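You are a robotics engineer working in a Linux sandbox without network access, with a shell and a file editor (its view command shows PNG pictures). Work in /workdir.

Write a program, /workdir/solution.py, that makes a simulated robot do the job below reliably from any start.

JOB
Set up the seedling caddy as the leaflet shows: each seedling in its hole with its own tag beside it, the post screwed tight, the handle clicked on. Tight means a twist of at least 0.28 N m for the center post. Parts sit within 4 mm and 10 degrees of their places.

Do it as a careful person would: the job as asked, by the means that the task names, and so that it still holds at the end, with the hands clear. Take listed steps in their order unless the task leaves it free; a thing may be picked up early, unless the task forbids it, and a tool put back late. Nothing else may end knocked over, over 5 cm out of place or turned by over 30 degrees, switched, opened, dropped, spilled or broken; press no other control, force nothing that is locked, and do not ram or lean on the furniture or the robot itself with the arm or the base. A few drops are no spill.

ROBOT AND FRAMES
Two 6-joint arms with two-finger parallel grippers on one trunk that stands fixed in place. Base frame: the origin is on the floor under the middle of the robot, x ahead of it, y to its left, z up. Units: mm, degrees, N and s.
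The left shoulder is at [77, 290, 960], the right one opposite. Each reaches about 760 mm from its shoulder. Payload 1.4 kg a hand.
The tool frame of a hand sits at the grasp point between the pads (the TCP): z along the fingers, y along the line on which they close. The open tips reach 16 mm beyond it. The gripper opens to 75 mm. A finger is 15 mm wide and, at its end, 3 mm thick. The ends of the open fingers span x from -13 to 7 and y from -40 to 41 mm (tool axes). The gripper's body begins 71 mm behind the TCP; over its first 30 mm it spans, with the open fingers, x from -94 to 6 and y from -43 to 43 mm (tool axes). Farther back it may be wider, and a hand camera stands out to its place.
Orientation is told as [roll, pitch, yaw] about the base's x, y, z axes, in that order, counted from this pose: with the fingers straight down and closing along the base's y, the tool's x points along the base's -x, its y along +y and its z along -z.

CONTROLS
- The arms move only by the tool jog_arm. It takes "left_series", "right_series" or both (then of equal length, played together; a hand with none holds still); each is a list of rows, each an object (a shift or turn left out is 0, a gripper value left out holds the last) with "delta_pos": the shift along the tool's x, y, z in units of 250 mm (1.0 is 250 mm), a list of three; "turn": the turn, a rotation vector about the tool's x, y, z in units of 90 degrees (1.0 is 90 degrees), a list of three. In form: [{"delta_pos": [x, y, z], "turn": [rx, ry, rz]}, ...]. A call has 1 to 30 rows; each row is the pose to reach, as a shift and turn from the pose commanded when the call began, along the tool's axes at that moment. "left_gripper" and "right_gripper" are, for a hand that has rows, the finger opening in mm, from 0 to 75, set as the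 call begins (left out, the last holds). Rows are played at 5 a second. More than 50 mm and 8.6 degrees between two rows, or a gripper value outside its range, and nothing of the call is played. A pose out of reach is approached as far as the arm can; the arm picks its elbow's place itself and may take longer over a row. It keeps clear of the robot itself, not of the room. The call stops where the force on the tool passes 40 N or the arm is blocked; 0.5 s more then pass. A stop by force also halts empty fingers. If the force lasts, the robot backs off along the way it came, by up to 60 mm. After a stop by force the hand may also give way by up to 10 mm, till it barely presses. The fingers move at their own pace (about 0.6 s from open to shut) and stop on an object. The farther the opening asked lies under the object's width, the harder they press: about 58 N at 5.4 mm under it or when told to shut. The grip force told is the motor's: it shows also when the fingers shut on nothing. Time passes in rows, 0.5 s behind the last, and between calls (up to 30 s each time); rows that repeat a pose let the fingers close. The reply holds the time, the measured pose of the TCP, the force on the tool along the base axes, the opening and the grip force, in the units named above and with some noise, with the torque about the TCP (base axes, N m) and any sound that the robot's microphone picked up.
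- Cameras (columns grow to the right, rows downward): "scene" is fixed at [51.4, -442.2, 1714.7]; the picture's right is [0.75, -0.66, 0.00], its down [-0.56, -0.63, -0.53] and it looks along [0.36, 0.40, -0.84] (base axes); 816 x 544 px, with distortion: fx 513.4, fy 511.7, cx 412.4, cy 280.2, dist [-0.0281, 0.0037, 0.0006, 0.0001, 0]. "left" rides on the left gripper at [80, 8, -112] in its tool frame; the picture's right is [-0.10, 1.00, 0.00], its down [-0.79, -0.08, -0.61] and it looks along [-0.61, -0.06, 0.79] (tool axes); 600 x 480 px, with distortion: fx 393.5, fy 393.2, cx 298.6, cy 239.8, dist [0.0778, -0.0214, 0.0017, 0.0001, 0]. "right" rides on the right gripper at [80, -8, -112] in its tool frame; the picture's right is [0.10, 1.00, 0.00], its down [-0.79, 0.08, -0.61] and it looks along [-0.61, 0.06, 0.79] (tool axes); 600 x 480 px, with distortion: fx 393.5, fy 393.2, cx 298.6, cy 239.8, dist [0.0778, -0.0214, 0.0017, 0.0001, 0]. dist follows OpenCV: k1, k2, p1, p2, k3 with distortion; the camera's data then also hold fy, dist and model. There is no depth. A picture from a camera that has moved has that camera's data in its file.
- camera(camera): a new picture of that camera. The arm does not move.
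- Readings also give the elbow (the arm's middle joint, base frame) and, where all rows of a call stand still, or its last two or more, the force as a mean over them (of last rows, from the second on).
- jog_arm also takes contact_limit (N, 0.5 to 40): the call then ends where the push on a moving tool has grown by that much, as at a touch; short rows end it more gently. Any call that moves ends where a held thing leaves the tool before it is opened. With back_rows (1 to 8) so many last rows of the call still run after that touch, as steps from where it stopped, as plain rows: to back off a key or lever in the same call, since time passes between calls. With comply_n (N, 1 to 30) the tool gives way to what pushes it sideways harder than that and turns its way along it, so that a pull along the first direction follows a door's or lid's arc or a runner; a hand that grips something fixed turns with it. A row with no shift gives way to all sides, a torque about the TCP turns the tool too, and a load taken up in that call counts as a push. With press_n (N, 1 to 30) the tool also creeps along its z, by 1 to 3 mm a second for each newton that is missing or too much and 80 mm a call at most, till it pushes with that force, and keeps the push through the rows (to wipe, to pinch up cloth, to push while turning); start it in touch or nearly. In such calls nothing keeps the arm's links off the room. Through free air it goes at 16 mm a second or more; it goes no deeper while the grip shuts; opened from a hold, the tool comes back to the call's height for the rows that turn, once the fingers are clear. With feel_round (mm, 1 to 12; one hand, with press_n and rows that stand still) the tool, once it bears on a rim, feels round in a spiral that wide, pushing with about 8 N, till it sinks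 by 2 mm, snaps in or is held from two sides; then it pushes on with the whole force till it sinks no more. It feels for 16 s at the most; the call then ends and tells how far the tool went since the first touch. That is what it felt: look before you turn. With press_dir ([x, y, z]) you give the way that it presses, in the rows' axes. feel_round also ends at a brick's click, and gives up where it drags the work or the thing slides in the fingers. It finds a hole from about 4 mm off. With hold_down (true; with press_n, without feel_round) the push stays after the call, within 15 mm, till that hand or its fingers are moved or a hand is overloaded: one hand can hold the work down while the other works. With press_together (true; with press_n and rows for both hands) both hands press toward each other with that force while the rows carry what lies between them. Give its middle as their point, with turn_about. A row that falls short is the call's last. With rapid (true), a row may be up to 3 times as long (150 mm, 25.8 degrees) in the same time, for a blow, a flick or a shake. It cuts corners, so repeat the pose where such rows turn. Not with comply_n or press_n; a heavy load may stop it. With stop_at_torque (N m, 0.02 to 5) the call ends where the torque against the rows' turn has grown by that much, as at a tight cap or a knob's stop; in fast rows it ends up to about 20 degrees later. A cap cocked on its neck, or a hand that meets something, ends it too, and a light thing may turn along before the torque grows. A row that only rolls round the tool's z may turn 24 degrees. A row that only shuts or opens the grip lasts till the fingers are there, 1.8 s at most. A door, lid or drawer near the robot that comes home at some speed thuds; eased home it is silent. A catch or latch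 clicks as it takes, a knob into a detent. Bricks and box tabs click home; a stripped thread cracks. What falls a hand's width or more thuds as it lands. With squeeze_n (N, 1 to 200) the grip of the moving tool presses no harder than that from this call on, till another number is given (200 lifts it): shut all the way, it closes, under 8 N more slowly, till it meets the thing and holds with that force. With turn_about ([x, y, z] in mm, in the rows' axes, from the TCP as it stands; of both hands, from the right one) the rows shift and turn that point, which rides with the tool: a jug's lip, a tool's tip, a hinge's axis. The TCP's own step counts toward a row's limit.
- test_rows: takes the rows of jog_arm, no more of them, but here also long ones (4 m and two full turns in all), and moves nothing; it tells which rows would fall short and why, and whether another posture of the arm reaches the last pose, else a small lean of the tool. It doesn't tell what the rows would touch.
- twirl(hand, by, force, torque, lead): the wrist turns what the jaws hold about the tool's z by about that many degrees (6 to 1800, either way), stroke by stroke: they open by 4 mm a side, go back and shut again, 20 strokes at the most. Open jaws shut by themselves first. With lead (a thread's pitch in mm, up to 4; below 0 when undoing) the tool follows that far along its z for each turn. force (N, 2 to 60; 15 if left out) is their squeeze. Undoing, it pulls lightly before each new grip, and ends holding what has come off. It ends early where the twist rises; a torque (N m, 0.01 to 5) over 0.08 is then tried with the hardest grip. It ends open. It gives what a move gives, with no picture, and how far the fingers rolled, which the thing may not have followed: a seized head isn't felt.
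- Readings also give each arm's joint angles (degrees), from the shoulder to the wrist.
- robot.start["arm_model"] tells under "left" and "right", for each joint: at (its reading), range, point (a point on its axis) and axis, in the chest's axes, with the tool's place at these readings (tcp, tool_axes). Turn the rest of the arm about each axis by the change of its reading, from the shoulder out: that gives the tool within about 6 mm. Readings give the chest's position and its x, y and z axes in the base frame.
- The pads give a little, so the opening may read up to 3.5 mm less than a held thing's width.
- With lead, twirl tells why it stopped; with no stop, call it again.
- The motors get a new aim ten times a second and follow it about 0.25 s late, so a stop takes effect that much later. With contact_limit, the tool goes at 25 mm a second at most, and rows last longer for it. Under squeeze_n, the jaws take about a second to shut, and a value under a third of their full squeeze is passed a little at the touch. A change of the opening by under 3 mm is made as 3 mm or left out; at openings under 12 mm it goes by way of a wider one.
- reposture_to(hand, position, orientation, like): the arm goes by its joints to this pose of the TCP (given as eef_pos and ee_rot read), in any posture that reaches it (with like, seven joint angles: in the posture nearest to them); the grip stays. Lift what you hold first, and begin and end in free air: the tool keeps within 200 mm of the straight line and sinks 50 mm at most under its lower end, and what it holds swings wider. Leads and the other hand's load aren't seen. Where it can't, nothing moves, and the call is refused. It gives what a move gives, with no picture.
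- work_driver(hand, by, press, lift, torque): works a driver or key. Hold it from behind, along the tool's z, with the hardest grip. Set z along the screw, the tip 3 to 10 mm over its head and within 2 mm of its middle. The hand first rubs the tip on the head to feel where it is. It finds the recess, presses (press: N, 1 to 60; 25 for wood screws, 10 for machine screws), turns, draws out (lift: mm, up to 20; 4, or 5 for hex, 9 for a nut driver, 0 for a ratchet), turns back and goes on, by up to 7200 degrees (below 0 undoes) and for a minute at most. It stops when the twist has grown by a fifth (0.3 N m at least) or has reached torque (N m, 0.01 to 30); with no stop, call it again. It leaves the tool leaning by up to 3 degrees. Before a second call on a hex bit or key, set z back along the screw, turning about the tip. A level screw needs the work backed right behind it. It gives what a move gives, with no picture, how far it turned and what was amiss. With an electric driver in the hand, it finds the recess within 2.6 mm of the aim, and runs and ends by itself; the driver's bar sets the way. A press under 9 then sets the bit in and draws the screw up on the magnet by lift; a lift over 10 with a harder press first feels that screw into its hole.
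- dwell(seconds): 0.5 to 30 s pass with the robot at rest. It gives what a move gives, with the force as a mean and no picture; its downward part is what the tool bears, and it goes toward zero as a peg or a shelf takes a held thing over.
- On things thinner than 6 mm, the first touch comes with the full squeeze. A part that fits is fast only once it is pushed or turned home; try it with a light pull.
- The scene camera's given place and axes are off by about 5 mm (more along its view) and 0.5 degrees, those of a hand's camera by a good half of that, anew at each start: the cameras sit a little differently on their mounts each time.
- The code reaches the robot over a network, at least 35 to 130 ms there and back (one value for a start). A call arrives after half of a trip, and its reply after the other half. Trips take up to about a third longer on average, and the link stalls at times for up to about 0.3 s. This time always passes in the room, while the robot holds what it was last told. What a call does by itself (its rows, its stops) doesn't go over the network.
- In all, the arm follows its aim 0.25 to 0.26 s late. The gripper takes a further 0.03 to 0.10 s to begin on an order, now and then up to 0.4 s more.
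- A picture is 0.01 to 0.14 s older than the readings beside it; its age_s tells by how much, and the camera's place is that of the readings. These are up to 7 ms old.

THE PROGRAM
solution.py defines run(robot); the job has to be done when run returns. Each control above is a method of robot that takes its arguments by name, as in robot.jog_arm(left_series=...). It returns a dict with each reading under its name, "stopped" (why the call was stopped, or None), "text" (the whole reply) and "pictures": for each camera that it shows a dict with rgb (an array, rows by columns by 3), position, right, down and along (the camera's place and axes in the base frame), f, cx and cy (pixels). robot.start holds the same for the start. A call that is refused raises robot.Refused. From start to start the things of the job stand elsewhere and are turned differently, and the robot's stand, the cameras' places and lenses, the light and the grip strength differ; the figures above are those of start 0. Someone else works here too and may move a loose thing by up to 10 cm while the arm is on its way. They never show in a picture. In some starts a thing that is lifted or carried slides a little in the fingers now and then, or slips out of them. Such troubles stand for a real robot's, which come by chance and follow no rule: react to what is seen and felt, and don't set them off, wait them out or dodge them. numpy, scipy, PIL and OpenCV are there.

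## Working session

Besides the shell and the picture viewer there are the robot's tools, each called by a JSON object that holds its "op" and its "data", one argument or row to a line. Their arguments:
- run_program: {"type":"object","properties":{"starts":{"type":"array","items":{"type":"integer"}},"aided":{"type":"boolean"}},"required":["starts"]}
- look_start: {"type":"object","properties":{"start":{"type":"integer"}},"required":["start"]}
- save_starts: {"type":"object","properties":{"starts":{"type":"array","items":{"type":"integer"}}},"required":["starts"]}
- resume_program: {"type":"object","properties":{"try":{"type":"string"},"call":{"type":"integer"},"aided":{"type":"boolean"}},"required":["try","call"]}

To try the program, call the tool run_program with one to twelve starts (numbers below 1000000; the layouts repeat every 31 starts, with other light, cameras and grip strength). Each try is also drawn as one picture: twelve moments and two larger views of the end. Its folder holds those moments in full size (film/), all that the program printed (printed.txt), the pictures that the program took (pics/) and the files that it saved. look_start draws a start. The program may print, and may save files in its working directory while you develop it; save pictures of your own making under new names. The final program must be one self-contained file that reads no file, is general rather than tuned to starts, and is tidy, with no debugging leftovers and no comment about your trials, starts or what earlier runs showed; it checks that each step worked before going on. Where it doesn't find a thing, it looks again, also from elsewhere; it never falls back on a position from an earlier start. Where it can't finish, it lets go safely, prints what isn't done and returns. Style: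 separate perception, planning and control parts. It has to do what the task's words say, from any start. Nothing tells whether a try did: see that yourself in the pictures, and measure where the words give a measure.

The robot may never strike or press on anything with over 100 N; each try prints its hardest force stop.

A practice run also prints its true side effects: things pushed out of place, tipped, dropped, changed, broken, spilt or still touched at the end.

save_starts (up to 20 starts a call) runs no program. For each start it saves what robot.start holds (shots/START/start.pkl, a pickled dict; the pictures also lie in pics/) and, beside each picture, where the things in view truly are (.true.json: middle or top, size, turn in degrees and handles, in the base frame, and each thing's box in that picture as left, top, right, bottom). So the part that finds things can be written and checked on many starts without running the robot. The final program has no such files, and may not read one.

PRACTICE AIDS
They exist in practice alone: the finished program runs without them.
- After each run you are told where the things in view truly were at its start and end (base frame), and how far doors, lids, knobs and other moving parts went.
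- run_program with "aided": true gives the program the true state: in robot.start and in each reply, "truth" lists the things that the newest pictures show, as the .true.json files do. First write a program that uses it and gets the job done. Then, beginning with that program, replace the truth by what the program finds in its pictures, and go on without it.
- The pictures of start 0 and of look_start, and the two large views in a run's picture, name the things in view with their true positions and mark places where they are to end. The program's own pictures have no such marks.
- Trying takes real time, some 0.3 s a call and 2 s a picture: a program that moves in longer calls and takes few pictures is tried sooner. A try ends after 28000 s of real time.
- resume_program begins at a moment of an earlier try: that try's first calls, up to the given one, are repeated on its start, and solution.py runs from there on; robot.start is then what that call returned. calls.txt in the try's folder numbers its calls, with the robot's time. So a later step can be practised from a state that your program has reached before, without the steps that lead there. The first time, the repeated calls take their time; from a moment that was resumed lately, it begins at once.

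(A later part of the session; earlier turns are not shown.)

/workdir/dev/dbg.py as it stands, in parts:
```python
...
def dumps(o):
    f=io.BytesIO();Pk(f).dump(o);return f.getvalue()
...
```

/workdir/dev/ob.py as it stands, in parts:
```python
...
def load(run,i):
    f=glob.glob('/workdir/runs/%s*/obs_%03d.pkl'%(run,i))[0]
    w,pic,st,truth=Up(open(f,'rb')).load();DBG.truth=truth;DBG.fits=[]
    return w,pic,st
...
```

```bash
cd /workdir/dev/src; cat 50_planning*
```

```text
# ---------------------------------------------------------------------------------------------------
# Planning: where to look from, how to grasp, and which way to go
# ---------------------------------------------------------------------------------------------------

STANDOFF = 50.0
LIFT = 35.0
NEVER = np.inf


class Obstacles:
    """Placed solids, for clearance tests."""

    def __init__(self, placed):
        self.planes, bounds = [], []
        for solid, frame in placed:
            normals, corners = solid.planes[:, :3] @ frame[:3, :3].T, carry(frame, solid.corners)
            self.planes.append((normals.T, solid.planes[:, 3] - normals @ frame[:3, 3] + 3 * solid.soft))
            bounds.append((corners.min(0), corners.max(0)))
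        self.low, self.high = np.moveaxis(np.array(bounds), 1, 0)

    def clearance(self, frames, skin, enough=15.0):
        """For each pose of a skin of points, its distance from the nearest solid, up to what is enough."""
        points = carry(frames.reshape(-1, 4, 4), skin)
        least = np.full(len(points), enough)
        near = np.all((points.min(1)[:, None] < self.high + enough) & (points.max(1)[:, None] > self.low - enough), -1)
        for index in np.flatnonzero(near.any(0)):
            chosen = np.flatnonzero(near[:, index])
            close = np.all((points[chosen] > self.low[index] - enough) & (points[chosen] < self.high[index] + enough), -1)
            rows, columns = np.nonzero(close)
            normals, offsets = self.planes[index]
            np.minimum.at(least, chosen[rows], (points[chosen[rows], columns] @ normals + offsets).max(1))
        return least.reshape(frames.shape[:-2])


def lines(frames, ways, distances):
    """Each pose shifted along its way by each of the distances."""
    return pose(np.asarray(ways)[..., None, :] * np.asarray(distances, float)[:, None]) @ frames[..., None, :, :]


def shortfall(values, least, ample):
    """A cost of 1 at the least value that will do, falling to 0 at an ample one."""
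    return np.where(values < least, NEVER, (np.clip(ample - values, 0, None) / (ample - least)) ** 2)


def cheapest(bounds, extra_cost, patience=None):
    """The index and cost of the best choice, where extra costs are slow to get and never negative.

    With patience, only so many more choices are tried once one will do.
    """
    best, tried = (None, NEVER), 0
    for index in np.argsort(bounds):
        if bounds[index] >= best[1] or tried == patience:
            break
        tried += best[1] < NEVER
        best = min(best, (index, bounds[index] + extra_cost(index)), key=lambda pair: pair[1])
    return best


def subdivided(side, corners, shift, angle):
    """Joint angles along straight lines through the corners, in steps of the tool no longer than given."""
    steps = [corners[:1]]
    for start, end in zip(corners, corners[1:]):
        tools = tool_at(side, np.linspace(start, end, 13))
        changes = change_between(tools[:-1], tools[1:])
        count = int(np.ceil(12 * max(length(changes[:, :3]).max() / shift, length(changes[:, 3:]).max() / angle)))
        steps.append(np.linspace(start, end, count + 1)[1:])
    return np.vstack(steps)


def off_centre(side, tools, point):
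    """How far a point lies toward the border of the picture, which is at 1."""
    seen = carry(inverse(tools @ camera_mount(side)), point)
    across, down = np.degrees(np.arctan2(seen[..., 0], seen[..., 2])), np.degrees(np.arctan2(seen[..., 1], seen[..., 2]))
    return np.maximum(np.abs(across) / 35, np.abs(down + 6) / 24)


@dataclass
class Berth:
    """A place for a thing: its equally good poses in the caddy's frame, and the lift at which it comes free there."""
    shape: Shape
    poses: np.ndarray
    depth: float = 0.0
    kind: str = None

    @classmethod
    def upright(cls, shape, place, depth, kind=None):
        return cls(shape, pose(place, rot(Z, np.arange(0, 360, shape.period or 15.0))), depth, kind)

    def miss(self, caddy, frame):
        """How far a pose is from the berth, in mm and degrees."""
        poses = caddy @ self.poses
        angle = length(change_between(poses, frame)[:, 3:]).min() if self.shape.period else angle_between(
            poses[0, :3, 2], frame[:3, 2])
        return length(carry(poses[0], self.shape.centre) - carry(frame, self.shape.centre)), angle


PLATE_BERTH = Berth.upright(PLATE, PLATE_SEAT * Z, STUD_TIP - PLATE_SEAT + 4)
CUP_BERTHS = [Berth.upright(CUP, (*at, TRAY_FLOOR), PLATE_SEAT - TRAY_FLOOR, kind) for at, kind in LEAFLET.items()]
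TAG_BERTHS = [Berth.upright(TAG, (*at, PLATE_SEAT), SOCKET_TOP, kind) for at, kind in SOCKETS.items()]
POST_BERTH = Berth.upright(POST, (PLATE_SEAT + HUB_TOP) * Z, STUD_TIP - PLATE_SEAT - HUB_TOP)
HANDLE_BERTH = Berth.upright(HANDLE, (PLATE_SEAT + HUB_TOP + POST_SHOULDER) * Z, POST_TOP - POST_SHOULDER)
HANDLE_ANY_WAY = Berth(HANDLE, HANDLE_BERTH.poses[0] @ pose(axes=rot(Z, np.arange(0, 360, 10.0))), HANDLE_BERTH.depth)


@dataclass
class Transfer:
    """One carry: the arm, the tool in the thing's frame, where it ends, and the open hand's way at each end."""
    side: int
    grasp: np.ndarray
    berth: Berth
    goal: np.ndarray
    way_in: np.ndarray
    way_out: np.ndarray
    cost: float


class Station:
    """Rates the tool poses at which one arm takes a thing up or sets it down."""
    WAYS = np.array([0.0, 0.5, 1.0])
    GRAZE = 9.0

    def __init__(self, planner, side, thing):
        self.planner, self.side, self.shape = planner, side, thing.shape
        self.obstacles = Obstacles([(solid, shifted(frame, -self.GRAZE * Z) if solid in BENCH.solids[:2] else frame)
                                    for solid, frame in planner.world.solids(without=[thing])])
        self.open_hand = hand_skin(side, self.shape.width + 2 * self.shape.gap)
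        self.extremes = self.open_hand[ConvexHull(self.open_hand).vertices]
        self.known = {}

    def bound(self, frames, grasps):
        """For each pose of the thing and each grasp, the cost that follows from the floor and the arm's posture."""
        tools = frames[..., None, :, :] @ grasps
        floors = carry(frames, self.shape.corners)[..., 2].min(-1, keepdims=True)
        costs = (angle_between(tools[..., :3, 2], -Z) / 50) ** 2
        heights = tools[..., 2, :3] @ self.extremes.T + tools[..., 2, 3:] - np.minimum(floors, BOARD_TOP)[..., None]
        costs += 2 * shortfall((heights + 9 * (self.extremes[:, 2] > 0)).min(-1), 6, 12)
        usable = costs < NEVER
        costs[usable] += 3 * shortfall(self.planner.room(self.side, lines(tools[usable], Z, (0, LIFT))).min(-1), 3, 20)
        return costs

    def rate(self, frame, grasp):
        """The cost of how tight it is there, and the best way for the open hand to come or go."""
        tool = frame @ grasp
        key = np.round(tool[:3] * (30, 30, 30, 1)).astype(int).tobytes()
            self.known[key] = self.examine(frame, tool)

    def examine(self, frame, tool):
        if self.obstacles.clearance(tool, self.open_hand, 2.0) < 1.5:
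            return NEVER, Z
        ways = unit(np.outer(self.WAYS, Z) - np.outer(1 - self.WAYS, tool[:3, 2]))
        stops = lines(tool, ways, (0, 8, 18, 32, STANDOFF))
        gaps = self.obstacles.clearance(stops, self.open_hand, 12.0)
        own = Obstacles([(solid, frame) for solid in self.shape.solids]).clearance(stops, self.open_hand, 4.0)
        costs = 4 * shortfall(gaps.min(1), 1.5, 9) + shortfall(gaps[:, -1], 4, 12) + shortfall(own.min(1), 1, 4)
        costs += shortfall(self.planner.room(self.side, stops).min(1), 2, 8)
        costs += 2 * np.clip(off_centre(self.side, stops[:, -1], carry(frame, self.shape.centre)) - 0.5, 0, 1) ** 2
        rise = self.obstacles.clearance(lines(tool, Z, (15, LIFT)), hand_skin(self.side, self.shape.width), 8.0)
        return costs.min() + 2 * shortfall(rise.min(), 1.5, 8), ways[costs.argmin()]


class Errand:
    """Plans how one thing gets to a berth: in one carry, or with stopovers at which it is grasped anew."""
    REGRASP, MOST_CARRIES = 3.0, 3

    def __init__(self, planner, thing, berth):
        self.world, self.thing, self.berth = planner.world, thing, berth
        self.stations = [Station(planner, side, thing) for side in SIDES.values()]
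        self.holds = list(itertools.product(self.stations, thing.shape.grasps))

    def plan(self):
        """The first carry, with the cost of the whole errand; None if there is no way."""
        direct = self.search([], NEVER)
        if direct and direct.cost < self.REGRASP + 2:
            return direct
        return self.search(self.stopovers(), direct.cost if direct else NEVER) or direct

    def search(self, stopovers, limit):
        """Takes the cheapest chain by the bounds and looks at it closely, till one bears the close look."""
        ends = [(None, None)] + [(berth, goal) for berth in (self.berth, *stopovers) for goal in berth.poses]
        frames = np.array([self.thing.frame] + [self.world.caddy @ goal for _, goal in ends[1:]])
        costs = np.hstack([station.bound(frames, self.thing.shape.grasps) for station in self.stations])
        ways = {}
        while True:
            cost, chain = self.cheapest_chain(costs)
            if cost >= limit:
                return None
            if all(link in ways for link in chain):
                (station, grasp), end = self.holds[chain[0][1]], ends[chain[1][0]]
                return Transfer(station.side, grasp, *end, ways[chain[0]], ways[chain[1]], cost)
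            for place, hold in set(chain) - set(ways):
                station, grasp = self.holds[hold]
                extra, ways[place, hold] = station.rate(frames[place], grasp)
                costs[place, hold] += extra

    def cheapest_chain(self, costs):
        """The cost and the pairs of place and hold, from row 0 of the table to one of the berth's rows."""
        first_stop = 1 + len(self.berth.poses)
        waiting = np.where(np.arange(len(costs)) < first_stop, 0.0, NEVER)
        waiting[0], stages = NEVER, []
        for _ in range(self.MOST_CARRIES if first_stop < len(costs) else 1):
            open_rows = np.flatnonzero(waiting < NEVER)
            totals = costs[open_rows] + waiting[open_rows, None]
            onward = costs + totals.min(0)
            stages.append((onward.argmin(1), open_rows[totals.argmin(0)]))
            waiting[first_stop:] = onward[first_stop:].min(1) + self.REGRASP
        place, chain = 0, []
        for holds, places in reversed(stages):
            if not 0 < place < first_stop:
                chain += [(place, holds[place]), (places[holds[place]], holds[place])]
                place = chain[-1][0]
        return onward[0].min(), chain

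    def stopovers(self):
        """Free holes and sockets, and free places on the board."""
        shape, bench, caddy = self.thing.shape, self.world.bench, self.world.caddy
        obstacles = self.stations[0].obstacles
        free = [Berth(shape, other.poses[::1 if shape.period else 6], other.depth) for other in CUP_BERTHS + TAG_BERTHS
                if other.shape is shape and other is not self.berth
                and all(other.miss(caddy, thing.frame)[0] > 30 for thing in self.world.all(shape))]
        x, y = grid(np.arange(-150, 91, 60), np.arange(-360, 361, 60))
        places = np.column_stack([x, y, 0 * x])
        spots, standing = carry(bench, places)[:, None, :2], obstacles.high[:, 2] > BOARD_TOP + 2
        gaps = length(spots - np.clip(spots, obstacles.low[standing, :2], obstacles.high[standing, :2])).min(1)
        places = places[(gaps > shape.radius + 15) & (x > shape.radius - 195)]
        return free + [Berth(shape, inverse(caddy) @ bench @ shifted(shape.resting(rest.tilt, np.arange(0, 360, 30.0)), place))
                       for place in places[::1 + len(places) // 14] for rest in shape.rests if rest.steady]


class Planner:
    MARGIN = 22.0
    RAISING = np.array([0, -1, 0, 1, 0, 0])
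    SIGHT = rot(Y, -24) @ Z

    def __init__(self, world):
        self.world, self.calibration = world, world.calibration

    def room(self, side, tools):
        return room_left(self.calibration.readings_for(side, tools))

    def tools(self, side, joints):
        return self.calibration.tool(Stance(side, joints, joints, 0))

    def park(self, side):
        return joints_for(side, pose((258, 473 * side, 1000), hand_axes(40 * side, 10)))

    def route(self, side, start, end, skin, without=()):
        """Corners of a clear way between two sets of joint readings, raised as little as will do."""
        obstacles = Obstacles(self.world.solids(without))
        at_ends = obstacles.clearance(self.tools(side, np.array([start, end])), skin, self.MARGIN)
        best = (-NEVER, None)
        for rises in sorted(itertools.product((0, 4, 9, 15, 23, 33), repeat=2), key=sum):
            raised = np.array([start, end]) + np.outer(rises, self.RAISING)
            corners = np.array([start, *np.clip(raised, np.minimum(raised, LOWEST + 3), np.maximum([start, end], HIGHEST - 3)), end])
            tools = self.tools(side, subdivided(side, corners, 14, 4))
            run = np.concatenate([[0], np.cumsum(length(np.diff(tools[:, :3, 3], axis=0)))])
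            needed = np.minimum(self.MARGIN, np.minimum(at_ends[0] + run / 4, at_ends[1] + (run[-1] - run) / 4) - 2)
            gaps = obstacles.clearance(tools, skin, self.MARGIN)
            if np.all(gaps >= needed):
                return corners
            best = max(best, ((gaps - np.minimum(needed, 8)).min(), corners), key=lambda pair: pair[0])
        if best[0] < 0:
            raise Trouble("the hand has no clear way")
        return best[1]

    def lookout(self, side, target, distance, earlier, floor, without, toward):
        """A tool pose from which the camera sees a point, unlike the earlier camera places; None if there is none."""
        axes = hand_axes(*grid(np.arange(-180, 180, 15), np.arange(-30, 61, 7.5)))
        eyes = target - distance * axes @ self.SIGHT
        tools = pose(eyes - axes @ camera_mount(side)[:3, 3], axes)
        costs = 2 * shortfall(self.room(side, tools), 4, 25) + (angle_between(eyes - target, toward) / 35) ** 2
        costs += np.where(tools[:, 2, 3] < floor, NEVER, 0)
        for eye in earlier:
            costs += 2 * shortfall(angle_between(eyes - target, eye - target), -1, 35)
        placed = self.world.solids(without)
        obstacles, skin = Obstacles(self.world.solids()), hand_skin(side, 75)

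        def hindrance(index):
            hidden = blocked(eyes[index], target + 12 * np.array([X, -X, Y, -Y, Z]), placed).mean()
            return 3 * hidden + shortfall(obstacles.clearance(tools[index], skin, 35.0), 20, 35)

        index, cost = cheapest(costs, hindrance)
        return tools[index] if cost < NEVER else None
```

```bash
cd /workdir/dev/src; cat 60_control* 70_job*; cd ..; cat dbg.py build.sh res.sh e1.py e2.py ob.py ov.py
```

```text
# ---------------------------------------------------------------------------------------------------
# Control: the joints are springs with friction, so commands lead the wanted readings and shake them loose
# ---------------------------------------------------------------------------------------------------

class Arm:
    FRICTION = np.array([0.25, 1.0, 0.6, 0.8, 0.45, 0.45])
    STIFFNESS = np.radians([80, 75, 80, 14, 13, 13])
    DITHER = np.array([0.3, 1.3, -0.9, 1.1, 0.6, 0.7])
    ROWS = 30

    def __init__(self, robot, hand, calibration):
        self.robot, self.hand, self.side, self.calibration = robot, hand, SIDES[hand], calibration
        self.reply = robot.start
        self.command, self.command_known = self.read, False
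        self.droop = np.zeros(6)

    def reading(self, name):
        return self.reply[f"{self.hand}_{name}"]

    @property
    def read(self):
        axes = Rotation.from_euler("xyz", self.reading("ee_rot"), degrees=True).as_matrix() @ FINGERS_DOWN
        return joints_for(self.side, pose(self.reading("eef_pos"), axes))

    @property
    def opening(self):
        return self.reading("grip_width")

    @property
    def tool(self):
        return self.calibration.tool(Stance(self.side, self.read, self.command, self.opening))

    def readings_for(self, tools):
        return np.clip(self.calibration.readings_for(self.side, tools), LOWEST - 3, HIGHEST)

    def take_picture(self):
        picture = self.robot.camera(camera=self.hand)["pictures"][self.hand]
        axes = Rotation.from_matrix(np.column_stack([picture[name] for name in ("right", "down", "along")])).as_matrix()
        read = joints_for(self.side, pose(picture["position"], axes) @ inverse(camera_mount(self.side)))
        return View(picture), Stance(self.side, read, self.command, self.opening)

    def reset_command(self):
        """Commands the present pose outright. Rows count from the command, which is unknown after a stop."""
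        self.command = self.read
        self.reply = self.robot.reposture_to(hand=self.hand, position=self.reading("eef_pos"), orientation=self.reading("ee_rot"),
                                             like=self.reading("joint angles"))
        self.command_known = True

    def play(self, commands, opening=None, **options):
        """Plays joint commands as rows."""
        commands = np.clip(commands, LOWEST - 6, HIGHEST + 1)
        if opening is not None:
            options[f"{self.hand}_gripper"] = float(np.clip(opening, 0, 75))
        for first in range(0, len(commands), self.ROWS):
            chunk = commands[first:first + self.ROWS]
            steps = inverse(tool_at(self.side, self.command)) @ tool_at(self.side, chunk)
            options[f"{self.hand}_series"] = [{"delta_pos": (step[:3, 3] / 250).tolist(), "turn": (turn_of(step) / 90).tolist()}
                                              for step in steps]
            self.reply, self.command = self.robot.jog_arm(**options), chunk[-1]
            if self.reply["stopped"]:
                self.command, self.command_known = self.read, False
                raise Trouble(f"the {self.hand} arm stopped: {self.reply['stopped']}")

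    def follow(self, legs, extra=0.0):
        """Passes through runs of joint readings, leading each joint by its friction and pausing between the runs."""
        commands = [self.command[None]]
        for leg in legs:
            if len(leg) > 1:
                lead = self.FRICTION * np.tanh(np.gradient(leg, axis=0) * (len(leg) - 1) / 0.5)
                commands += [leg + self.droop + extra + 0.9 * lead]
        commands += [commands[-1][-1:]]
        self.play(self.playable(np.vstack(commands))[1:])

    def playable(self, commands):
        """The commands, with more of them where a row would be too long."""
        pieces = [subdivided(self.side, pair, 45, 7.5)[1:] for pair in np.stack([commands[:-1], commands[1:]], 1)]
        return np.vstack([commands[:1], *(piece if len(piece) else end[None] for piece, end in zip(pieces, commands[1:]))])

    def travel(self, corners):
        if not self.command_known:
            self.reset_command()
        self.follow([subdivided(self.side, pair, 32, 6) for pair in np.stack([corners[:-1], corners[1:]], 1)])

    def slide(self, *tools, step=7.0, extra=0.0):
        """Moves the tool along straight lines."""
        legs = []
        for start, end in zip((self.tool, *tools), tools):
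            change = change_between(start, end)
            count = int(np.ceil(max(length(change[:3]) / step, length(change[3:]) / 4)))
            legs.append(self.readings_for(nudged(start, np.linspace(0, 1, count + 1)[:, None] * change)))
        self.follow(legs, extra)

    def shake(self, commands, strengths):
        """Plays each command with a swing of the dither, to and fro by turns."""
        swings = np.outer(strengths * (-1) ** np.arange(len(strengths)), self.DITHER)
        self.play(self.playable(np.vstack([self.command, np.repeat(commands + swings, 2, 0)]))[1:])

    def settle(self, tool, tolerance=1.0, point=np.zeros(3), tries=3):
        """Brings a point that rides with the tool to its place, within the tolerance if it can."""
        wanted = self.readings_for(tool)
        for _ in range(tries):
            if length((carry(self.tool, point) - carry(tool, point)) * (1, 1, 0.5)) < tolerance:
                break
            self.shake(wanted + self.droop, np.linspace(1, 0.5, 6))
            self.droop = np.clip(self.droop + 0.3 * (wanted - self.read), -self.FRICTION / 2, self.FRICTION / 2)

    def effort(self, point, force=np.zeros(3), torque=np.zeros(3)):
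        """How far the joints must be commanded beyond their readings to exert a force at a point and a torque."""
        return joint_torques(self.side, self.read + self.calibration.joint_errors(self.side, self.read), point, force, torque) / self.STIFFNESS

    def set_fingers(self, opening, squeeze=200.0):
        """Opens or shuts the fingers, and waits till they rest."""
        self.play(np.tile(self.command, (5, 1)), opening, squeeze_n=squeeze)
        for _ in range(6):
            before = self.opening
            if abs(before - opening) < 3:
                break
            self.play(np.tile(self.command, (3, 1)))
            if abs(self.opening - before) < 0.4:
                break


class Worker:
    """Looks, fetches and sets down, with one arm at a time."""

    def __init__(self, robot):
        self.world = World()
        self.planner = Planner(self.world)
        self.arms = {side: Arm(robot, hand, self.world.calibration) for hand, side in SIDES.items()}
        self.arm = self.arms[1]
        self.held = None

    def look(self):
        view, stance = self.arm.take_picture()
        Observer(self.world, view, stance).observe()
        return view.eye

    def use(self, side):
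        if side != self.arm.side:
            self.park()
            self.arm = self.arms[side]

    def park(self):
        self.travel(self.planner.park(self.arm.side))

    def travel(self, joints):
        skin = hand_skin(self.arm.side, self.arm.opening)
        if self.held:
            skin = np.vstack([skin, carry(self.held.in_tool, self.held.shape.skin)])
        self.arm.travel(self.planner.route(self.arm.side, self.arm.read, joints, skin, [self.held]))

    def go(self, tool):
        self.travel(self.arm.readings_for(tool))

    def view(self, target, distance, earlier, without=(), toward=Z):
        """Looks at a point with the arm in use, from somewhere new. Returns whether it could."""
        floor = BOARD_TOP + 140 * any(map(self.world.lacks, STOCK))
        tool = self.planner.lookout(self.arm.side, target, distance, earlier, floor, without, toward)
        if tool is not None:
            self.go(tool)
            earlier.append(self.look())
        return tool is not None

    def approach(self, thing, berth):
        """Brings the open hand before a thing and looks at it there, till the plan suits what is seen."""
        for _ in range(4):
            plan, planned = Errand(self.planner, thing, berth).plan(), inverse(self.world.bench) @ thing.frame
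            if plan is None:
                raise Trouble(f"there is no way to bring the {thing.name} to its place")
            self.use(plan.side)
            self.arm.set_fingers(thing.shape.width + 2 * thing.shape.gap)
            self.go(shifted(thing.frame @ plan.grasp, STANDOFF * plan.way_in))
            self.look()
            if not self.world.just_saw(thing):
                thing.doubted = True
                raise Trouble(f"the {thing.name} is not where it was")
            change = change_between(self.world.bench @ planned, thing.frame)
            if length(change[:3]) < 6 and length(change[3:]) < 6:
                return plan
        raise Trouble(f"the {thing.name} is not seen in one place")

    def take(self, thing, plan):
        arm, shape, tool = self.arm, thing.shape, thing.frame @ plan.grasp
        arm.slide(tool)
        print("    at grasp", off(arm, tool))
        arm.settle(tool, 1.8)
        in_tool = inverse(arm.tool) @ thing.frame
        arm.set_fingers(0, shape.squeeze)
        if not 0.75 * shape.width < arm.opening < shape.width + 3:
            arm.set_fingers(shape.width + 2 * shape.gap)
            arm.slide(shifted(tool, STANDOFF * plan.way_in))
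            thing.doubted = True
            raise Trouble(f"the fingers missed the {thing.name}")
        thing.in_tool, thing.spread, thing.done = inverse(plan.grasp), spread_of((2.5, 0.5, 2.5), (1.5, 6, 1.5)), False
        self.held = thing
        arm.slide(shifted(tool, LIFT * Z))
        self.look()

    def hover(self, plan, height):
        """The tool pose that holds the thing so high over its goal."""
        return shifted(self.world.caddy @ plan.goal, height * Z) @ inverse(self.held.in_tool)

    def height(self, plan):
        """How high the held thing is over its goal."""
        return (self.arm.tool @ self.held.in_tool - self.world.caddy @ plan.goal)[2, 3]

    def enter(self, plan):
        """Pecks round the mouth of a berth till the held thing goes in."""
        arm, depth, tip = self.arm, plan.berth.depth, self.held.in_tool[:3, 3]
        for count in range(20):
            offset = 0.6 * np.sqrt(count) * rot(Z, 137.5 * count) @ X
            arm.slide(shifted(self.hover(plan, depth + 5), offset))
            arm.settle(shifted(self.hover(plan, depth + 5), offset), 1.2, tip, 2)
            self.note("above", plan)
            arm.slide(shifted(self.hover(plan, depth - 7), offset), step=4)
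            self.note("pecked", plan)
            if self.height(plan) < depth - 3:
                return
        raise Trouble(f"the {self.held.name} does not go in")

    def set_down(self, plan):
        arm, thing = self.arm, self.held
        self.go(self.hover(plan, plan.berth.depth + 20))
        self.look()
        if plan.berth.depth:
            self.enter(plan)
        arm.slide(self.hover(plan, -3))
        self.note("lowered", plan)
        arm.shake(arm.readings_for(self.hover(plan, -3)) + arm.effort(thing.middle, -1.5 * Z), np.linspace(1, 0.5, 4))
        self.note("shaken", plan)
        arm.play(np.tile(arm.read, (2, 1)))
        arm.set_fingers(thing.shape.width + 2 * thing.shape.gap)
        self.world.put(thing, self.world.caddy @ plan.goal, spread_of((2, 2, 1.5), (2, 2, 3)))
        self.held, thing.done = None, plan.berth is PLATE_BERTH
        if self.world.covered:
            self.world.calibration.loosen(PLATE, spread_of((0.4, 0.4, 0.05), (0.02, 0.02, 0.3)))
        arm.slide(shifted(arm.tool, STANDOFF * plan.way_out))
        self.look()

    def note(self, word, plan):
        print("    ", word, off(self.arm, self.hover(plan, 0), self.held.in_tool[:3, 3]), self.arm.reading("contact_force"))


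# ---------------------------------------------------------------------------------------------------
# The job
# ---------------------------------------------------------------------------------------------------

class Job(Worker):
    def survey(self):
        """Finds the tray, calibrates each arm on it, and looks over each arm's side of the bench."""
        for side in (-1, 1):
            self.arms[side].reset_command()
            self.arm = self.arms[side]
            self.park()
        for x, y in ((480, 80), (480, -80), (480, 240), (400, 80), (600, 80)):
            if not self.world.one(TRAY):
                self.view(np.array([x, y, BOARD_TOP]), 430, [])
        if not self.world.one(TRAY):
            raise Trouble("the tray is not in sight")
        for side in (1, -1):
            self.use(side)
            earlier = []
            for distance in (380, 300, 340, 290):
                self.view(carry(self.world.bench, 30 * Z), distance, earlier, self.world.all(TRAY))
            for x, y in ((30, 320), (-140, 270)) if side > 0 else ((50, -260), (70, -420), (-130, -230), (-130, -320)):
                self.view(carry(self.world.bench, np.array([x, y, 20])), 320, [], self.world.things, Z - 0.7 * X)

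    def choose(self, berth, berths):
        """The loose thing for a berth. Of twins, the left one goes to the left berth."""
        world = self.world
        loose = [thing for thing in world.all(berth.shape) if thing.kind == berth.kind
                 and not any(other.kind == berth.kind and other.miss(world.caddy, thing.frame)[0] < 6 for other in berths)]
        leftward = sum(berth.poses[0, 1, 3] - other.poses[0, 1, 3] for other in berths if other.kind == berth.kind)
        return max(loose, key=lambda thing: leftward * thing.middle[1], default=None)

    def bring(self, thing, berth):
        for _ in range(4):
            plan = self.approach(thing, berth)
            print("plan", thing.name, plan.side, plan.cost, plan.goal[:3, 3]); tell(thing, "before")
            self.take(thing, plan)
            print("    width", self.arm.opening, self.arm.reading("finger_force"), change_between(inverse(plan.grasp), thing.in_tool)); tell(thing, "held")
            self.set_down(plan)
            tell(thing, "after")
            if plan.berth is berth:
                return


# ---- dev only ----
import pickle, time, io, base64, zlib, os
np.set_printoptions(precision=2,suppress=True,linewidth=190)
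SHAPES={s.name:s for s in (TRAY,PLATE,CUP,TAG,POST,HANDLE)}
BERTHS=[PLATE_BERTH,*CUP_BERTHS,*TAG_BERTHS,POST_BERTH,HANDLE_BERTH,HANDLE_ANY_WAY]
CLASSES={c.__name__:c for c in list(globals().values()) if isinstance(c,type) and c.__module__==__name__}
class DBG: robot=None;calls=0;truth=None;pics=0;t0=time.time();job=None;quiet=False;fits=[];log=[]
class Pk(pickle.Pickler):
    def persistent_id(s,o):
        if isinstance(o,Shape): return ('s',o.name)
        if o is DBG.robot: return ('r',)
        if isinstance(o,type) and o.__name__ in CLASSES: return ('c',o.__name__)
        for i,b in enumerate(BERTHS):
            if o is b: return ('b',i)
class Up(pickle.Unpickler):
    def persistent_load(s,p): return SHAPES[p[1]] if p[0]=='s' else DBG.robot if p[0]=='r' else BERTHS[p[1]] if p[0]=='b' else CLASSES[p[1]]
def dumps(o):
    f=io.BytesIO();Pk(f).dump(o);return f.getvalue()
def mark(name,*extra):
    open('mark_%s.pkl'%name,'wb').write(dumps((DBG.calls,DBG.job,extra)));print('MARK',name,'call',DBG.calls)
def restore(robot,blob):
    DBG.robot=Spy(robot);DBG.calls,DBG.job,extra=Up(io.BytesIO(zlib.decompress(base64.b64decode(blob)))).load();return (DBG.job,*extra)
class Spy:
    def __init__(s,r): s.r=r;s.Refused=r.Refused;s.start={k:v for k,v in r.start.items() if k not in('pictures','truth')}
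    def __getattr__(s,n):
        def f(**k):
            r=getattr(s.r,n)(**k);DBG.calls+=1;DBG.last=r
            if n=='camera': DBG.truth=r.get('truth');DBG.pic=r['pictures'][k['camera']];return r
            DBG.clock=r.get('clock')
            snd={k:v for k,v in r.items() if 'sound' in k or 'heard' in k}
            if r.get('stopped') or snd: print('   !',DBG.calls,r.get('stopped'),snd)
            return {k:v for k,v in r.items() if k not in('pictures','truth')}
        return f
def true_err(w,t):
    T=DBG.truth or [];b=[x for x in T if 'board' in x['name']]
    if b: DBG.board=np.array(b[0]['centre'],float)
    c=[x for x in T if t.shape.name in x['name']]
    if not c or not hasattr(DBG,'board'): return ''
    m=carry(inverse(w.bench)@t.frame,{CUP:44*Z,PLATE:3.5*Z}.get(t.shape,t.shape.centre))
    o=np.array([DBG.board[0]+20,DBG.board[1],750]);x=min(c,key=lambda x:length(x['centre']-o-m))
    return 'true %s yaw %s tilt %s err %s'%(x['centre']-o,x.get('yaw'),x.get('tilt'),m-(x['centre']-o))
def tell(t,tag=''):
    w=DBG.job.world;f=inverse(w.bench)@t.frame
    print('  ',tag,t.name,'seen' if w.just_saw(t) else 'UNSEEN',f[:3,3],'yaw %.1f tilt %.1f'%(heading(f[:3,0]),t.tilt),true_err(w,t))
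def overlay(w,v):
    im=np.clip(v.rgb,0,255).astype(np.uint8).copy();im=cv2.resize(im,None,fx=2,fy=2,interpolation=cv2.INTER_CUBIC)
    for t in w.things:
        for u in v.pixels(edges_of(v,t.shape,t.frame,w.solids([t]))[0]): cv2.circle(im,tuple(np.round((u+.5)*2-.5).astype(int).tolist()),1,(0,255,255) if w.just_saw(t) else (255,0,0),-1)
    return im
_measure=Observer.measure
def measure(s,t,*a,**k):
    f=_measure(s,t,*a,**k);DBG.fits.append((t,f));return f
Observer.measure=measure
_observe=Observer.observe
def observe(s):
    w=s.world;DBG.fits=[];t0=time.time()
    if DBG.keep: open('obs_%03d.pkl'%(w.pictures+1),'wb').write(dumps((w,DBG.pic,s.stance,DBG.truth)))
    _observe(s)
    print(' pic %d c%d %s %.1fs'%(w.pictures,DBG.calls,'LR'[s.stance.side<0],time.time()-t0),len(w.things),''.join(t.shape.name[:2].title() for t in w.things if w.just_saw(t)),'|',' '.join('%s:%d/%d'%(t.shape.name[:2],f.agreed,f.seen) for t,f in DBG.fits if f.seen>12 and (f.quality<.7 or t.in_tool is not None or t.is_landmark)),'DOUBT '+','.join(t.name for t in w.things if t.doubted) if any(t.doubted for t in w.things) else '')
    cv2.imwrite('ov_%03d.jpg'%w.pictures,overlay(w,s.view)[:760,:,::-1],[1,85])
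DBG.keep=True
Observer.observe=observe
def begin(robot):
    DBG.robot=Spy(robot);DBG.job=Job(DBG.robot);return DBG.job
def off(arm,tool,point=np.zeros(3)): return np.r_[carry(arm.tool,point)-carry(tool,point),change_between(tool,arm.tool)[3:]]
#!/bin/sh
# build.sh [extra files...]  -> /workdir/solution.py ; always refreshes dev/sol.py
cd /workdir/dev
cat src/*.py > sol.py
cat sol.py "$@" > ../solution.py
#!/bin/sh
# res.sh RUN MARK exp.py
cd /workdir/dev
python3 - "$1" "$2" <<'P' > /tmp/blob.py
import sys,glob,zlib,base64
f=glob.glob('/workdir/runs/%s*/mark_%s.pkl'%(sys.argv[1],sys.argv[2]))[0]
print('BLOB=%r'%base64.b64encode(zlib.compress(open(f,'rb').read())).decode())
P
shift; shift
./build.sh dbg.py /tmp/blob.py "$@"
grep -h MARK /workdir/runs/*/printed.txt | tail -0
def run(robot):
    j=begin(robot);j.survey();w=j.world
    for t in w.things[1:]: tell(t)
    mark('survey')
    j.bring(w.one(PLATE),PLATE_BERTH);mark('plate')
    for b in CUP_BERTHS: j.bring(j.choose(b,CUP_BERTHS),b)
    mark('cups');print(DBG.clock,time.time()-DBG.t0)
def run(robot):
    j,=restore(robot,BLOB);w=j.world
    for t in w.all(TAG): tell(t)
    for b in TAG_BERTHS[:3]:
        t=j.choose(b,TAG_BERTHS)
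        j.bring(t,b)
    mark('tags3');print(DBG.clock,time.time()-DBG.t0)
import glob,sys
exec(open('/workdir/dev/sol.py').read()+open('/workdir/dev/dbg.py').read().replace('Observer.observe=observe',''))
from mont import mont
def load(run,i):
    f=glob.glob('/workdir/runs/%s*/obs_%03d.pkl'%(run,i))[0]
    w,pic,st,truth=Up(open(f,'rb')).load();DBG.truth=truth;DBG.fits=[]
    return w,pic,st
def replay(run,i):
    w,pic,st=load(run,i);v=View(pic);o=Observer(w,v,st);o.observe();return w,v,o
def base_img(v):
    im=np.clip(v.rgb,0,255).astype(np.uint8).copy();im[~v.free]//=2;im[~v.free,2]+=40;return im
def zoomfit(v,P,N,colour,size=700,z=None,reach=4,gain=1):
    u=v.pixels(P);lo=np.maximum(u.min(0)-12,0).astype(int);hi=np.minimum(u.max(0)+12,v.size).astype(int)
    z=z or min(8,size/max(hi-lo))
    im=cv2.resize(np.clip(v.rgb*gain,0,255).astype(np.uint8)[lo[1]:hi[1],lo[0]:hi[0]],None,fx=z,fy=z,interpolation=cv2.INTER_CUBIC)
    o,f=nearest_edges(v,u,N,np.full(len(u),float(reach)),colour)
    for a,n,oo,ff in zip(u,N,o,f):
        c=tuple(np.round((a-lo+.5)*z-.5).astype(int).tolist())
        cv2.circle(im,c,2,(0,255,255) if ff and abs(oo)<1.2 else (255,0,255) if ff else (255,0,0),-1)
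        if ff: cv2.line(im,c,tuple(np.round((a+n*oo-lo+.5)*z-.5).astype(int).tolist()),(255,255,255),1)
    return im
def zoom(w,v,t,**k): return zoomfit(v,*edges_of(v,t.shape,t.frame,w.solids([t])),**k)
import sys,cv2
from mont import mont
d=sys.argv[1];I=list(map(int,sys.argv[2:]))
import glob
d=glob.glob('/workdir/runs/%s*'%d)[0]
ims=[cv2.imread('%s/ov_%03d.jpg'%(d,i))[...,::-1] for i in I]
if len(I)>1: ims=[cv2.resize(i,None,fx=.62 if len(I)<=4 else .45,fy=.62 if len(I)<=4 else .45,interpolation=cv2.INTER_AREA) for i in ims]
mont(ims,1 if len(I)==1 else 2 if len(I)<=4 else 3,labels=I)
```

View /workdir/v/l.png

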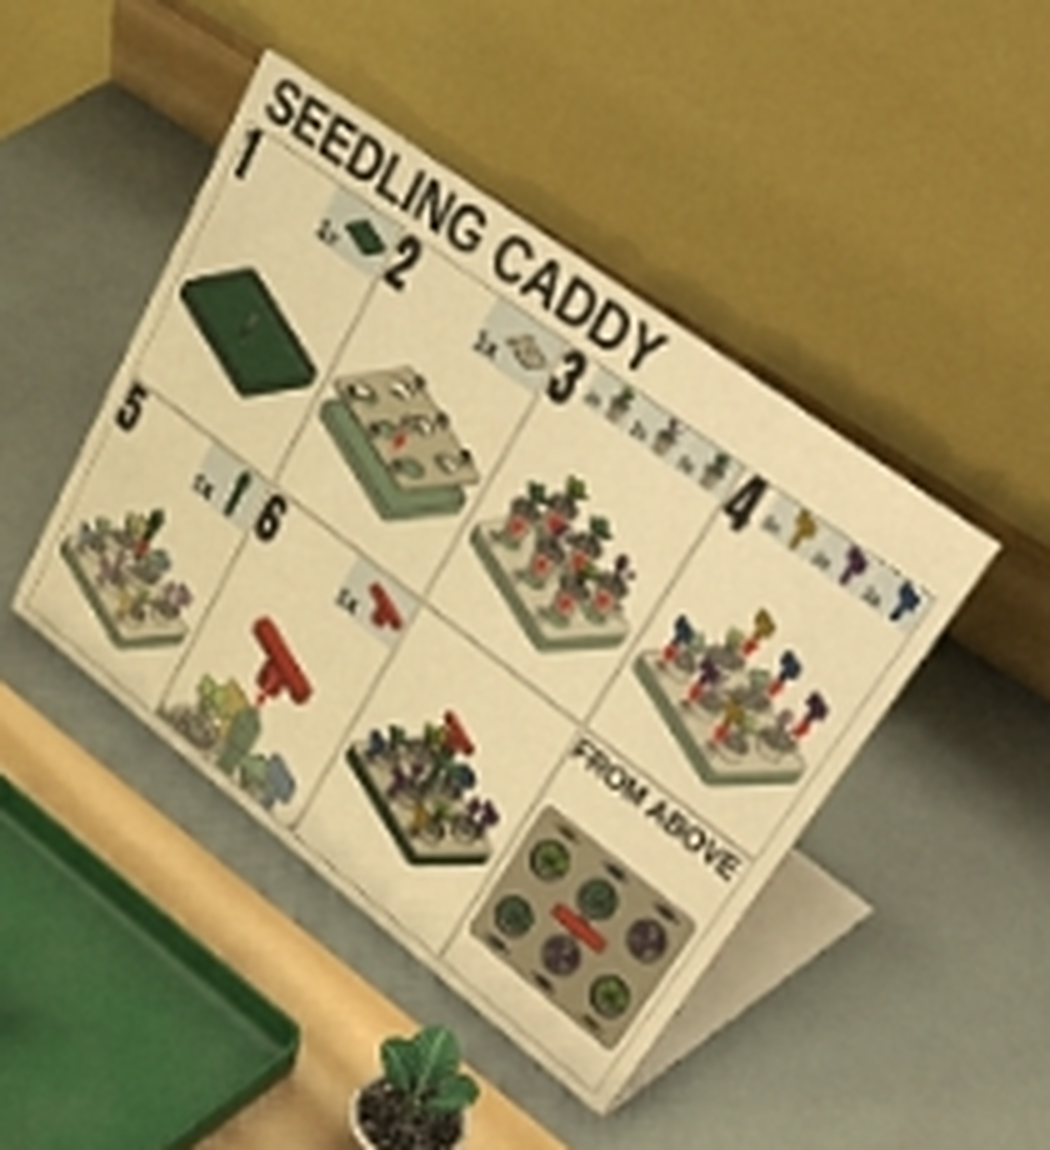

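View /workdir/start0/pics/000_scene.png

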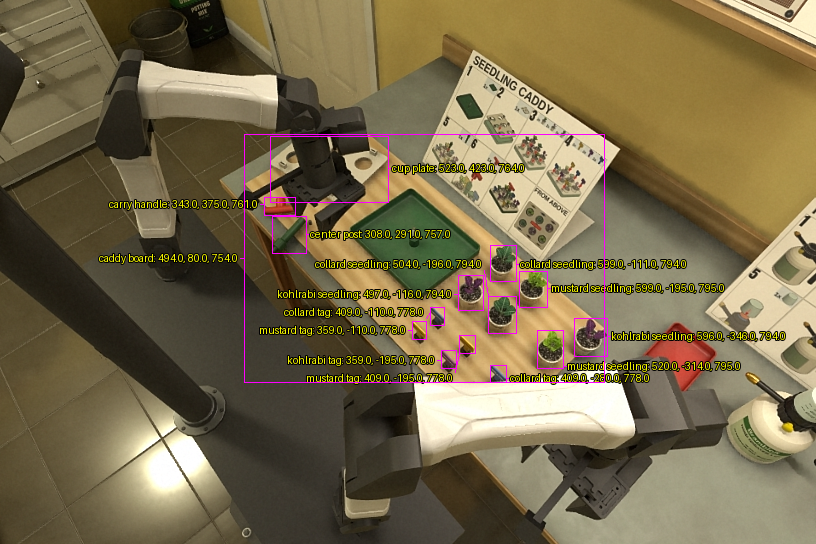

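```bash
cd /workdir; ls runs; ls runs/016_start4 | head -50; tail -60 runs/016_start4/printed.txt; python3 -c "
import json,glob
f=sorted(glob.glob('shots/4/pics/*scene*.true.json'))[0]
print(json.dumps(json.load(open(f)))[:5000])"
```

```text
002_start1
004_start0
005_start4
006_start4
007_start4
008_start1
009_start10
009_start14
009_start2
009_start21
009_start24
009_start30
010_start2
011_start4
012_start4
013_start4
014_start4
015_start4
016_start4
calls.txt
film
film.png
mark_tags3.pkl
obs_044.pkl
obs_045.pkl
obs_046.pkl
obs_047.pkl
obs_048.pkl
obs_049.pkl
obs_050.pkl
obs_051.pkl
obs_052.pkl
obs_053.pkl
obs_054.pkl
obs_055.pkl
obs_056.pkl
obs_057.pkl
obs_058.pkl
obs_059.pkl
obs_060.pkl
obs_061.pkl
obs_062.pkl
obs_063.pkl
ov_044.jpg
ov_045.jpg
ov_046.jpg
ov_047.jpg
ov_048.jpg
ov_049.jpg
ov_050.jpg
ov_051.jpg
ov_052.jpg
ov_053.jpg
ov_054.jpg
ov_055.jpg
ov_056.jpg
ov_057.jpg
ov_058.jpg
ov_059.jpg
ov_060.jpg
ov_061.jpg
ov_062.jpg
ov_063.jpg
pics
printed.txt
solution.py
 pic 53 c271 L 0.4s 16 SeSePlTaSeSeSeTaTaSe | pl:134/182 ta:63/70 
    width 37.3 26.0 [-0.49 -0.66  0.86  0.3   1.02 -0.47]
   held collard tag seen [-81.26 -80.3   64.57] yaw 0.4 tilt 0.8 true [-85. -80.  95.] yaw -90.0 tilt 1 err [ 4.   -0.04 -2.44]
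 pic 54 c273 L 0.3s 16 PlTaSeSeTa | pl:58/67 ta:61/70 
     above [-0.76 -0.85 17.73  0.06 -0.1  -0.06] [0.2, -0.1, 0.9]
     pecked [ 0.94 -1.55  8.77 -0.05 -0.4  -0.12] [0.9, -0.1, 2.1]
     lowered [ 2.08 -2.66  2.12 -0.04 -0.4  -0.14] [0.0, 0.5, 1.0]
     shaken [ 1.86  0.27 -3.42 -0.02  0.15  0.03] [3.4, -2.0, 1.9]
 pic 55 c281 L 0.3s 16 PlTaSeSeTa | pl:62/68 
   after collard tag seen [85.76  0.35 29.67] yaw -0.3 tilt 1.4 true [85.  1. 58.] yaw -90.0 tilt 0 err [ 0.07 -0.81 -0.34]
 pic 56 c285 R 0.2s 16 TaTaTaTa |  
plan kohlrabi tag -1 3.3344306039646234 [-85.  -80.   29.5]
   before kohlrabi tag seen [-152.51 -358.99   -1.38] yaw 0.1 tilt 2.1 true [-155. -360.   28.] yaw -90.0 tilt 0 err [ 1.45  1.13 -1.4 ]
    at grasp [-0.39  0.28  0.27 -0.37 -0.05 -0.02]
 pic 57 c290 R 0.2s 16 TaTaTa | ta:53/60 
    width 37.3 25.5 [-1.49  0.3   0.74 -0.09  1.45  0.54]
   held kohlrabi tag seen [-150.29 -358.75   34.47] yaw -0.2 tilt 0.9 true [-152. -360.   65.] yaw -90.0 tilt 0 err [ 1.34  1.5  -2.54]
 pic 58 c292 R 0.3s 16 SeSePlSeSeSeTaTa | pl:122/133 ta:56/60 
     above [ 0.82  0.4  17.73  0.11 -0.08 -0.05] [3.3, 2.6, -0.7]
     pecked [ 0.04  1.77  9.85  0.34 -0.17  0.07] [-0.2, -1.0, 5.0]
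     above [-1.02 -1.43 17.04 -0.5   0.05  0.22] [0.1, -0.5, 0.3]
     pecked [ 0.94  1.52 10.09 -0.16 -0.22  0.25] [2.1, 1.7, 5.2]
     above [-0.67 -1.13 16.49 -0.25 -0.11  0.2 ] [1.2, 1.8, -0.9]
     pecked [ 0.41  1.15  9.87  0.04 -0.44  0.33] [1.3, 0.2, 4.5]
     above [ 0.23  1.08 16.66 -0.   -0.08 -0.1 ] [-0.1, 1.3, -0.5]
     pecked [ 2.79  1.3   9.67  0.47 -0.53 -0.38] [0.2, 0.0, 4.0]
     above [-0.51  0.45 16.91  0.01 -0.08  0.09] [2.4, 2.7, -0.2]
     pecked [ 0.13  0.82 10.02  0.3  -0.31  0.05] [0.4, 0.3, 4.9]
     above [ 0.56 -0.83 16.81 -0.31 -0.17 -0.04] [1.5, 0.5, 0.2]
     pecked [ 2.98  1.02  8.1   0.14 -0.55 -0.08] [-0.7, -0.8, 0.2]
     lowered [ 2.48  0.37 -1.38  0.25 -0.57 -0.09] [-1.9, -2.1, 1.2]
     shaken [ 2.71 -0.09 -2.99 -0.1  -0.61  0.  ] [2.4, 3.6, 2.2]
 pic 59 c318 R 0.4s 16 SeSePlSeSeSeTaTa | pl:142/156 
   after kohlrabi tag seen [-84.64 -79.95  29.22] yaw -0.1 tilt 4.6 true [-84. -80.  58.] yaw -90.0 tilt 6 err [ 1.58 -0.04 -0.87]
 pic 60 c322 L 0.4s 16 SeSePlTaSeSeSeTaTaSe | pl:172/180 
plan kohlrabi tag 1 0.2577078631873609 [ 85.  -80.   29.5]
   before kohlrabi tag seen [-85.5  -80.19  29.4 ] yaw -0.5 tilt 5.0 true [-84. -80.  58.] yaw -90.0 tilt 6 err [ 0.94 -0.12 -0.7 ]
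    at grasp [ 0.62 -0.92  1.66  0.11 -0.3   0.13]
 pic 61 c327 L 0.4s 16 SeSePlTaSeSeSeTaTaSe | pl:125/158 ta:66/77 
    width 37.3 25.6 [-1.08  0.18  0.2  -0.45  1.05 -0.13]
   held kohlrabi tag seen [-82.79 -79.73  65.96] yaw -0.2 tilt 6.2 true [-83. -80.  96.] yaw -90.0 tilt 6 err [ 3.23  0.16 -2.2 ]
 pic 62 c329 L 0.2s 16 PlTaTa | pl:37/38 ta:68/77 
     above [-3.76  0.79 11.66  0.35  0.54 -0.15] [-1.4, 0.7, -1.4]
     pecked [ 0.3  -1.71 10.19 -0.12 -0.25 -0.13] [0.6, 0.1, 1.6]
     above [-1.32  0.86 17.47  0.2   0.24  0.04] [-0.5, -0.1, -0.8]
     pecked [ 1.3  -1.5   9.46 -0.2  -0.47  0.  ] [1.2, -1.2, 1.3]
     above [ 0.39 -0.29 16.57  0.17  0.07 -0.05] [0.0, -1.2, 0.0]
     pecked [-0.33 -0.87 10.54  0.03 -0.17 -0.11] [3.4, -2.7, 4.4]
     above [-0.43  1.47 16.58  0.37 -0.05 -0.25] [0.9, -1.3, 0.0]
     pecked [ 1.1  -0.19  9.28  0.05 -0.29 -0.29] [0.5, -0.5, 2.3]
     above [-2.36  2.09 16.87  0.17  0.38  0.02] [0.7, -0.6, -0.5]
     pecked [-1.17 -0.52 10.67 -0.14 -0.02 -0.08] [-1.1, 1.2, 0.9]
     above [ 0.36 -0.72 15.04  0.17  0.06  0.04] [-1.7, 1.2, -0.4]
     pecked [ 1.1  -2.23  6.71  0.02 -0.3   0.09] [0.8, 0.0, 0.1]
     lowered [ 2.8   0.44 -2.13 -0.17 -0.38  0.28] [-2.8, 1.7, -0.7]
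     shaken [ 2.54 -0.39 -2.28 -0.08 -0.4  -0.1 ] [4.1, -2.8, 3.0]
 pic 63 c357 L 0.2s 16 PlSeTaTaSe | pl:33/38 
   after kohlrabi tag seen [ 85.99 -80.29  29.74] yaw -0.5 tilt 3.1 true [ 86. -80.  58.] yaw -90.0 tilt 6 err [ 1.5 -0.2 -0.3]
MARK tags3 call 357
847.2 837.13032579422
{"time_s": 0.0, "things": [{"name": "cup plate", "centre": [488.0, 419.0, 764.0], "size": [244.0, 196.0, 29.0], "yaw": 6.0, "tilt": 0, "foot_top_z": [750.0, 779.0], "box": [146, 328, 339, 464]}, {"name": "collard seedling", "centre": [499.0, -111.0, 794.0], "size": [51.0, 50.0, 88.0], "yaw": -100.0, "tilt": 0, "foot_top_z": [750.0, 838.0], "box": [351, 153, 376, 197]}, {"name": "collard tag", "centre": [309.0, -280.0, 778.0], "size": [38.0, 3.0, 56.0], "yaw": -90.0, "tilt": 0, "foot_top_z": [750.0, 806.0], "box": [467, 140, 473, 161]}, {"name": "kohlrabi seedling", "centre": [382.0, -105.0, 794.0], "size": [51.0, 50.0, 87.0], "yaw": -21.0, "tilt": 0, "foot_top_z": [750.0, 837.0], "box": [403, 167, 428, 209]}, {"name": "kohlrabi tag", "centre": [259.0, -280.0, 778.0], "size": [38.0, 3.0, 56.0], "yaw": -90.0, "tilt": 0, "foot_top_z": [750.0, 806.0], "box": [489, 145, 495, 165]}, {"name": "mustard seedling", "centre": [499.0, -195.0, 795.0], "size": [51.0, 50.0, 89.0], "yaw": -88.0, "tilt": 0, "foot_top_z": [750.0, 839.0], "box": [367, 132, 390, 174]}, {"name": "mustard tag", "centre": [259.0, -110.0, 778.0], "size": [38.0, 3.0, 56.0], "yaw": -90.0, "tilt": 0, "foot_top_z": [750.0, 806.0], "box": [471, 189, 478, 211]}, {"name": "mustard seedling", "centre": [419.0, -290.0, 795.0], "size": [51.0, 50.0, 89.0], "yaw": 4.0, "tilt": 0, "foot_top_z": [750.0, 839.0], "box": [414, 124, 426, 136]}, {"name": "mustard tag", "centre": [309.0, -195.0, 778.0], "size": [38.0, 3.0, 56.0], "yaw": -90.0, "tilt": 0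, "foot_top_z": [750.0, 806.0], "box": [458, 161, 464, 182]}, {"name": "collard seedling", "centre": [368.0, -200.0, 794.0], "size": [51.0, 50.0, 88.0], "yaw": 48.0, "tilt": 0, "foot_top_z": [750.0, 838.0], "box": [424, 166, 440, 184]}, {"name": "collard tag", "centre": [309.0, -110.0, 778.0], "size": [38.0, 3.0, 56.0], "yaw": -90.0, "tilt": 0, "foot_top_z": [750.0, 806.0], "box": [447, 184, 454, 206]}, {"name": "kohlrabi seedling", "centre": [532.0, -335.0, 794.0], "size": [51.0, 50.0, 87.0], "yaw": -149.0, "tilt": 0, "foot_top_z": [750.0, 837.0], "box": [375, 101, 396, 139]}, {"name": "kohlrabi tag", "centre": [259.0, -195.0, 778.0], "size": [38.0, 3.0, 56.0], "yaw": -90.0, "tilt": 0, "foot_top_z": [750.0, 806.0], "box": [481, 166, 487, 187]}, {"name": "center post", "centre": [277.0, 354.0, 762.0], "size": [27.0, 27.0, 106.0], "yaw": 149.0, "tilt": 87, "foot_top_z": [745.0, 779.0], "box": [365, 366, 416, 420]}, {"name": "carry handle", "centre": [255.0, 457.0, 761.0], "size": [80.0, 24.0, 37.0], "yaw": 141.0, "tilt": 104, "foot_top_z": [745.0, 777.0], "box": [355, 435, 394, 486]}, {"name": "caddy board", "centre": [394.0, 80.0, 754.0], "size": [860.0, 350.0, 28.0], "yaw": -90.0, "tilt": 0, "foot_top_z": [740.0, 768.0], "box": [179, 130, 513, 504]}]}
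```

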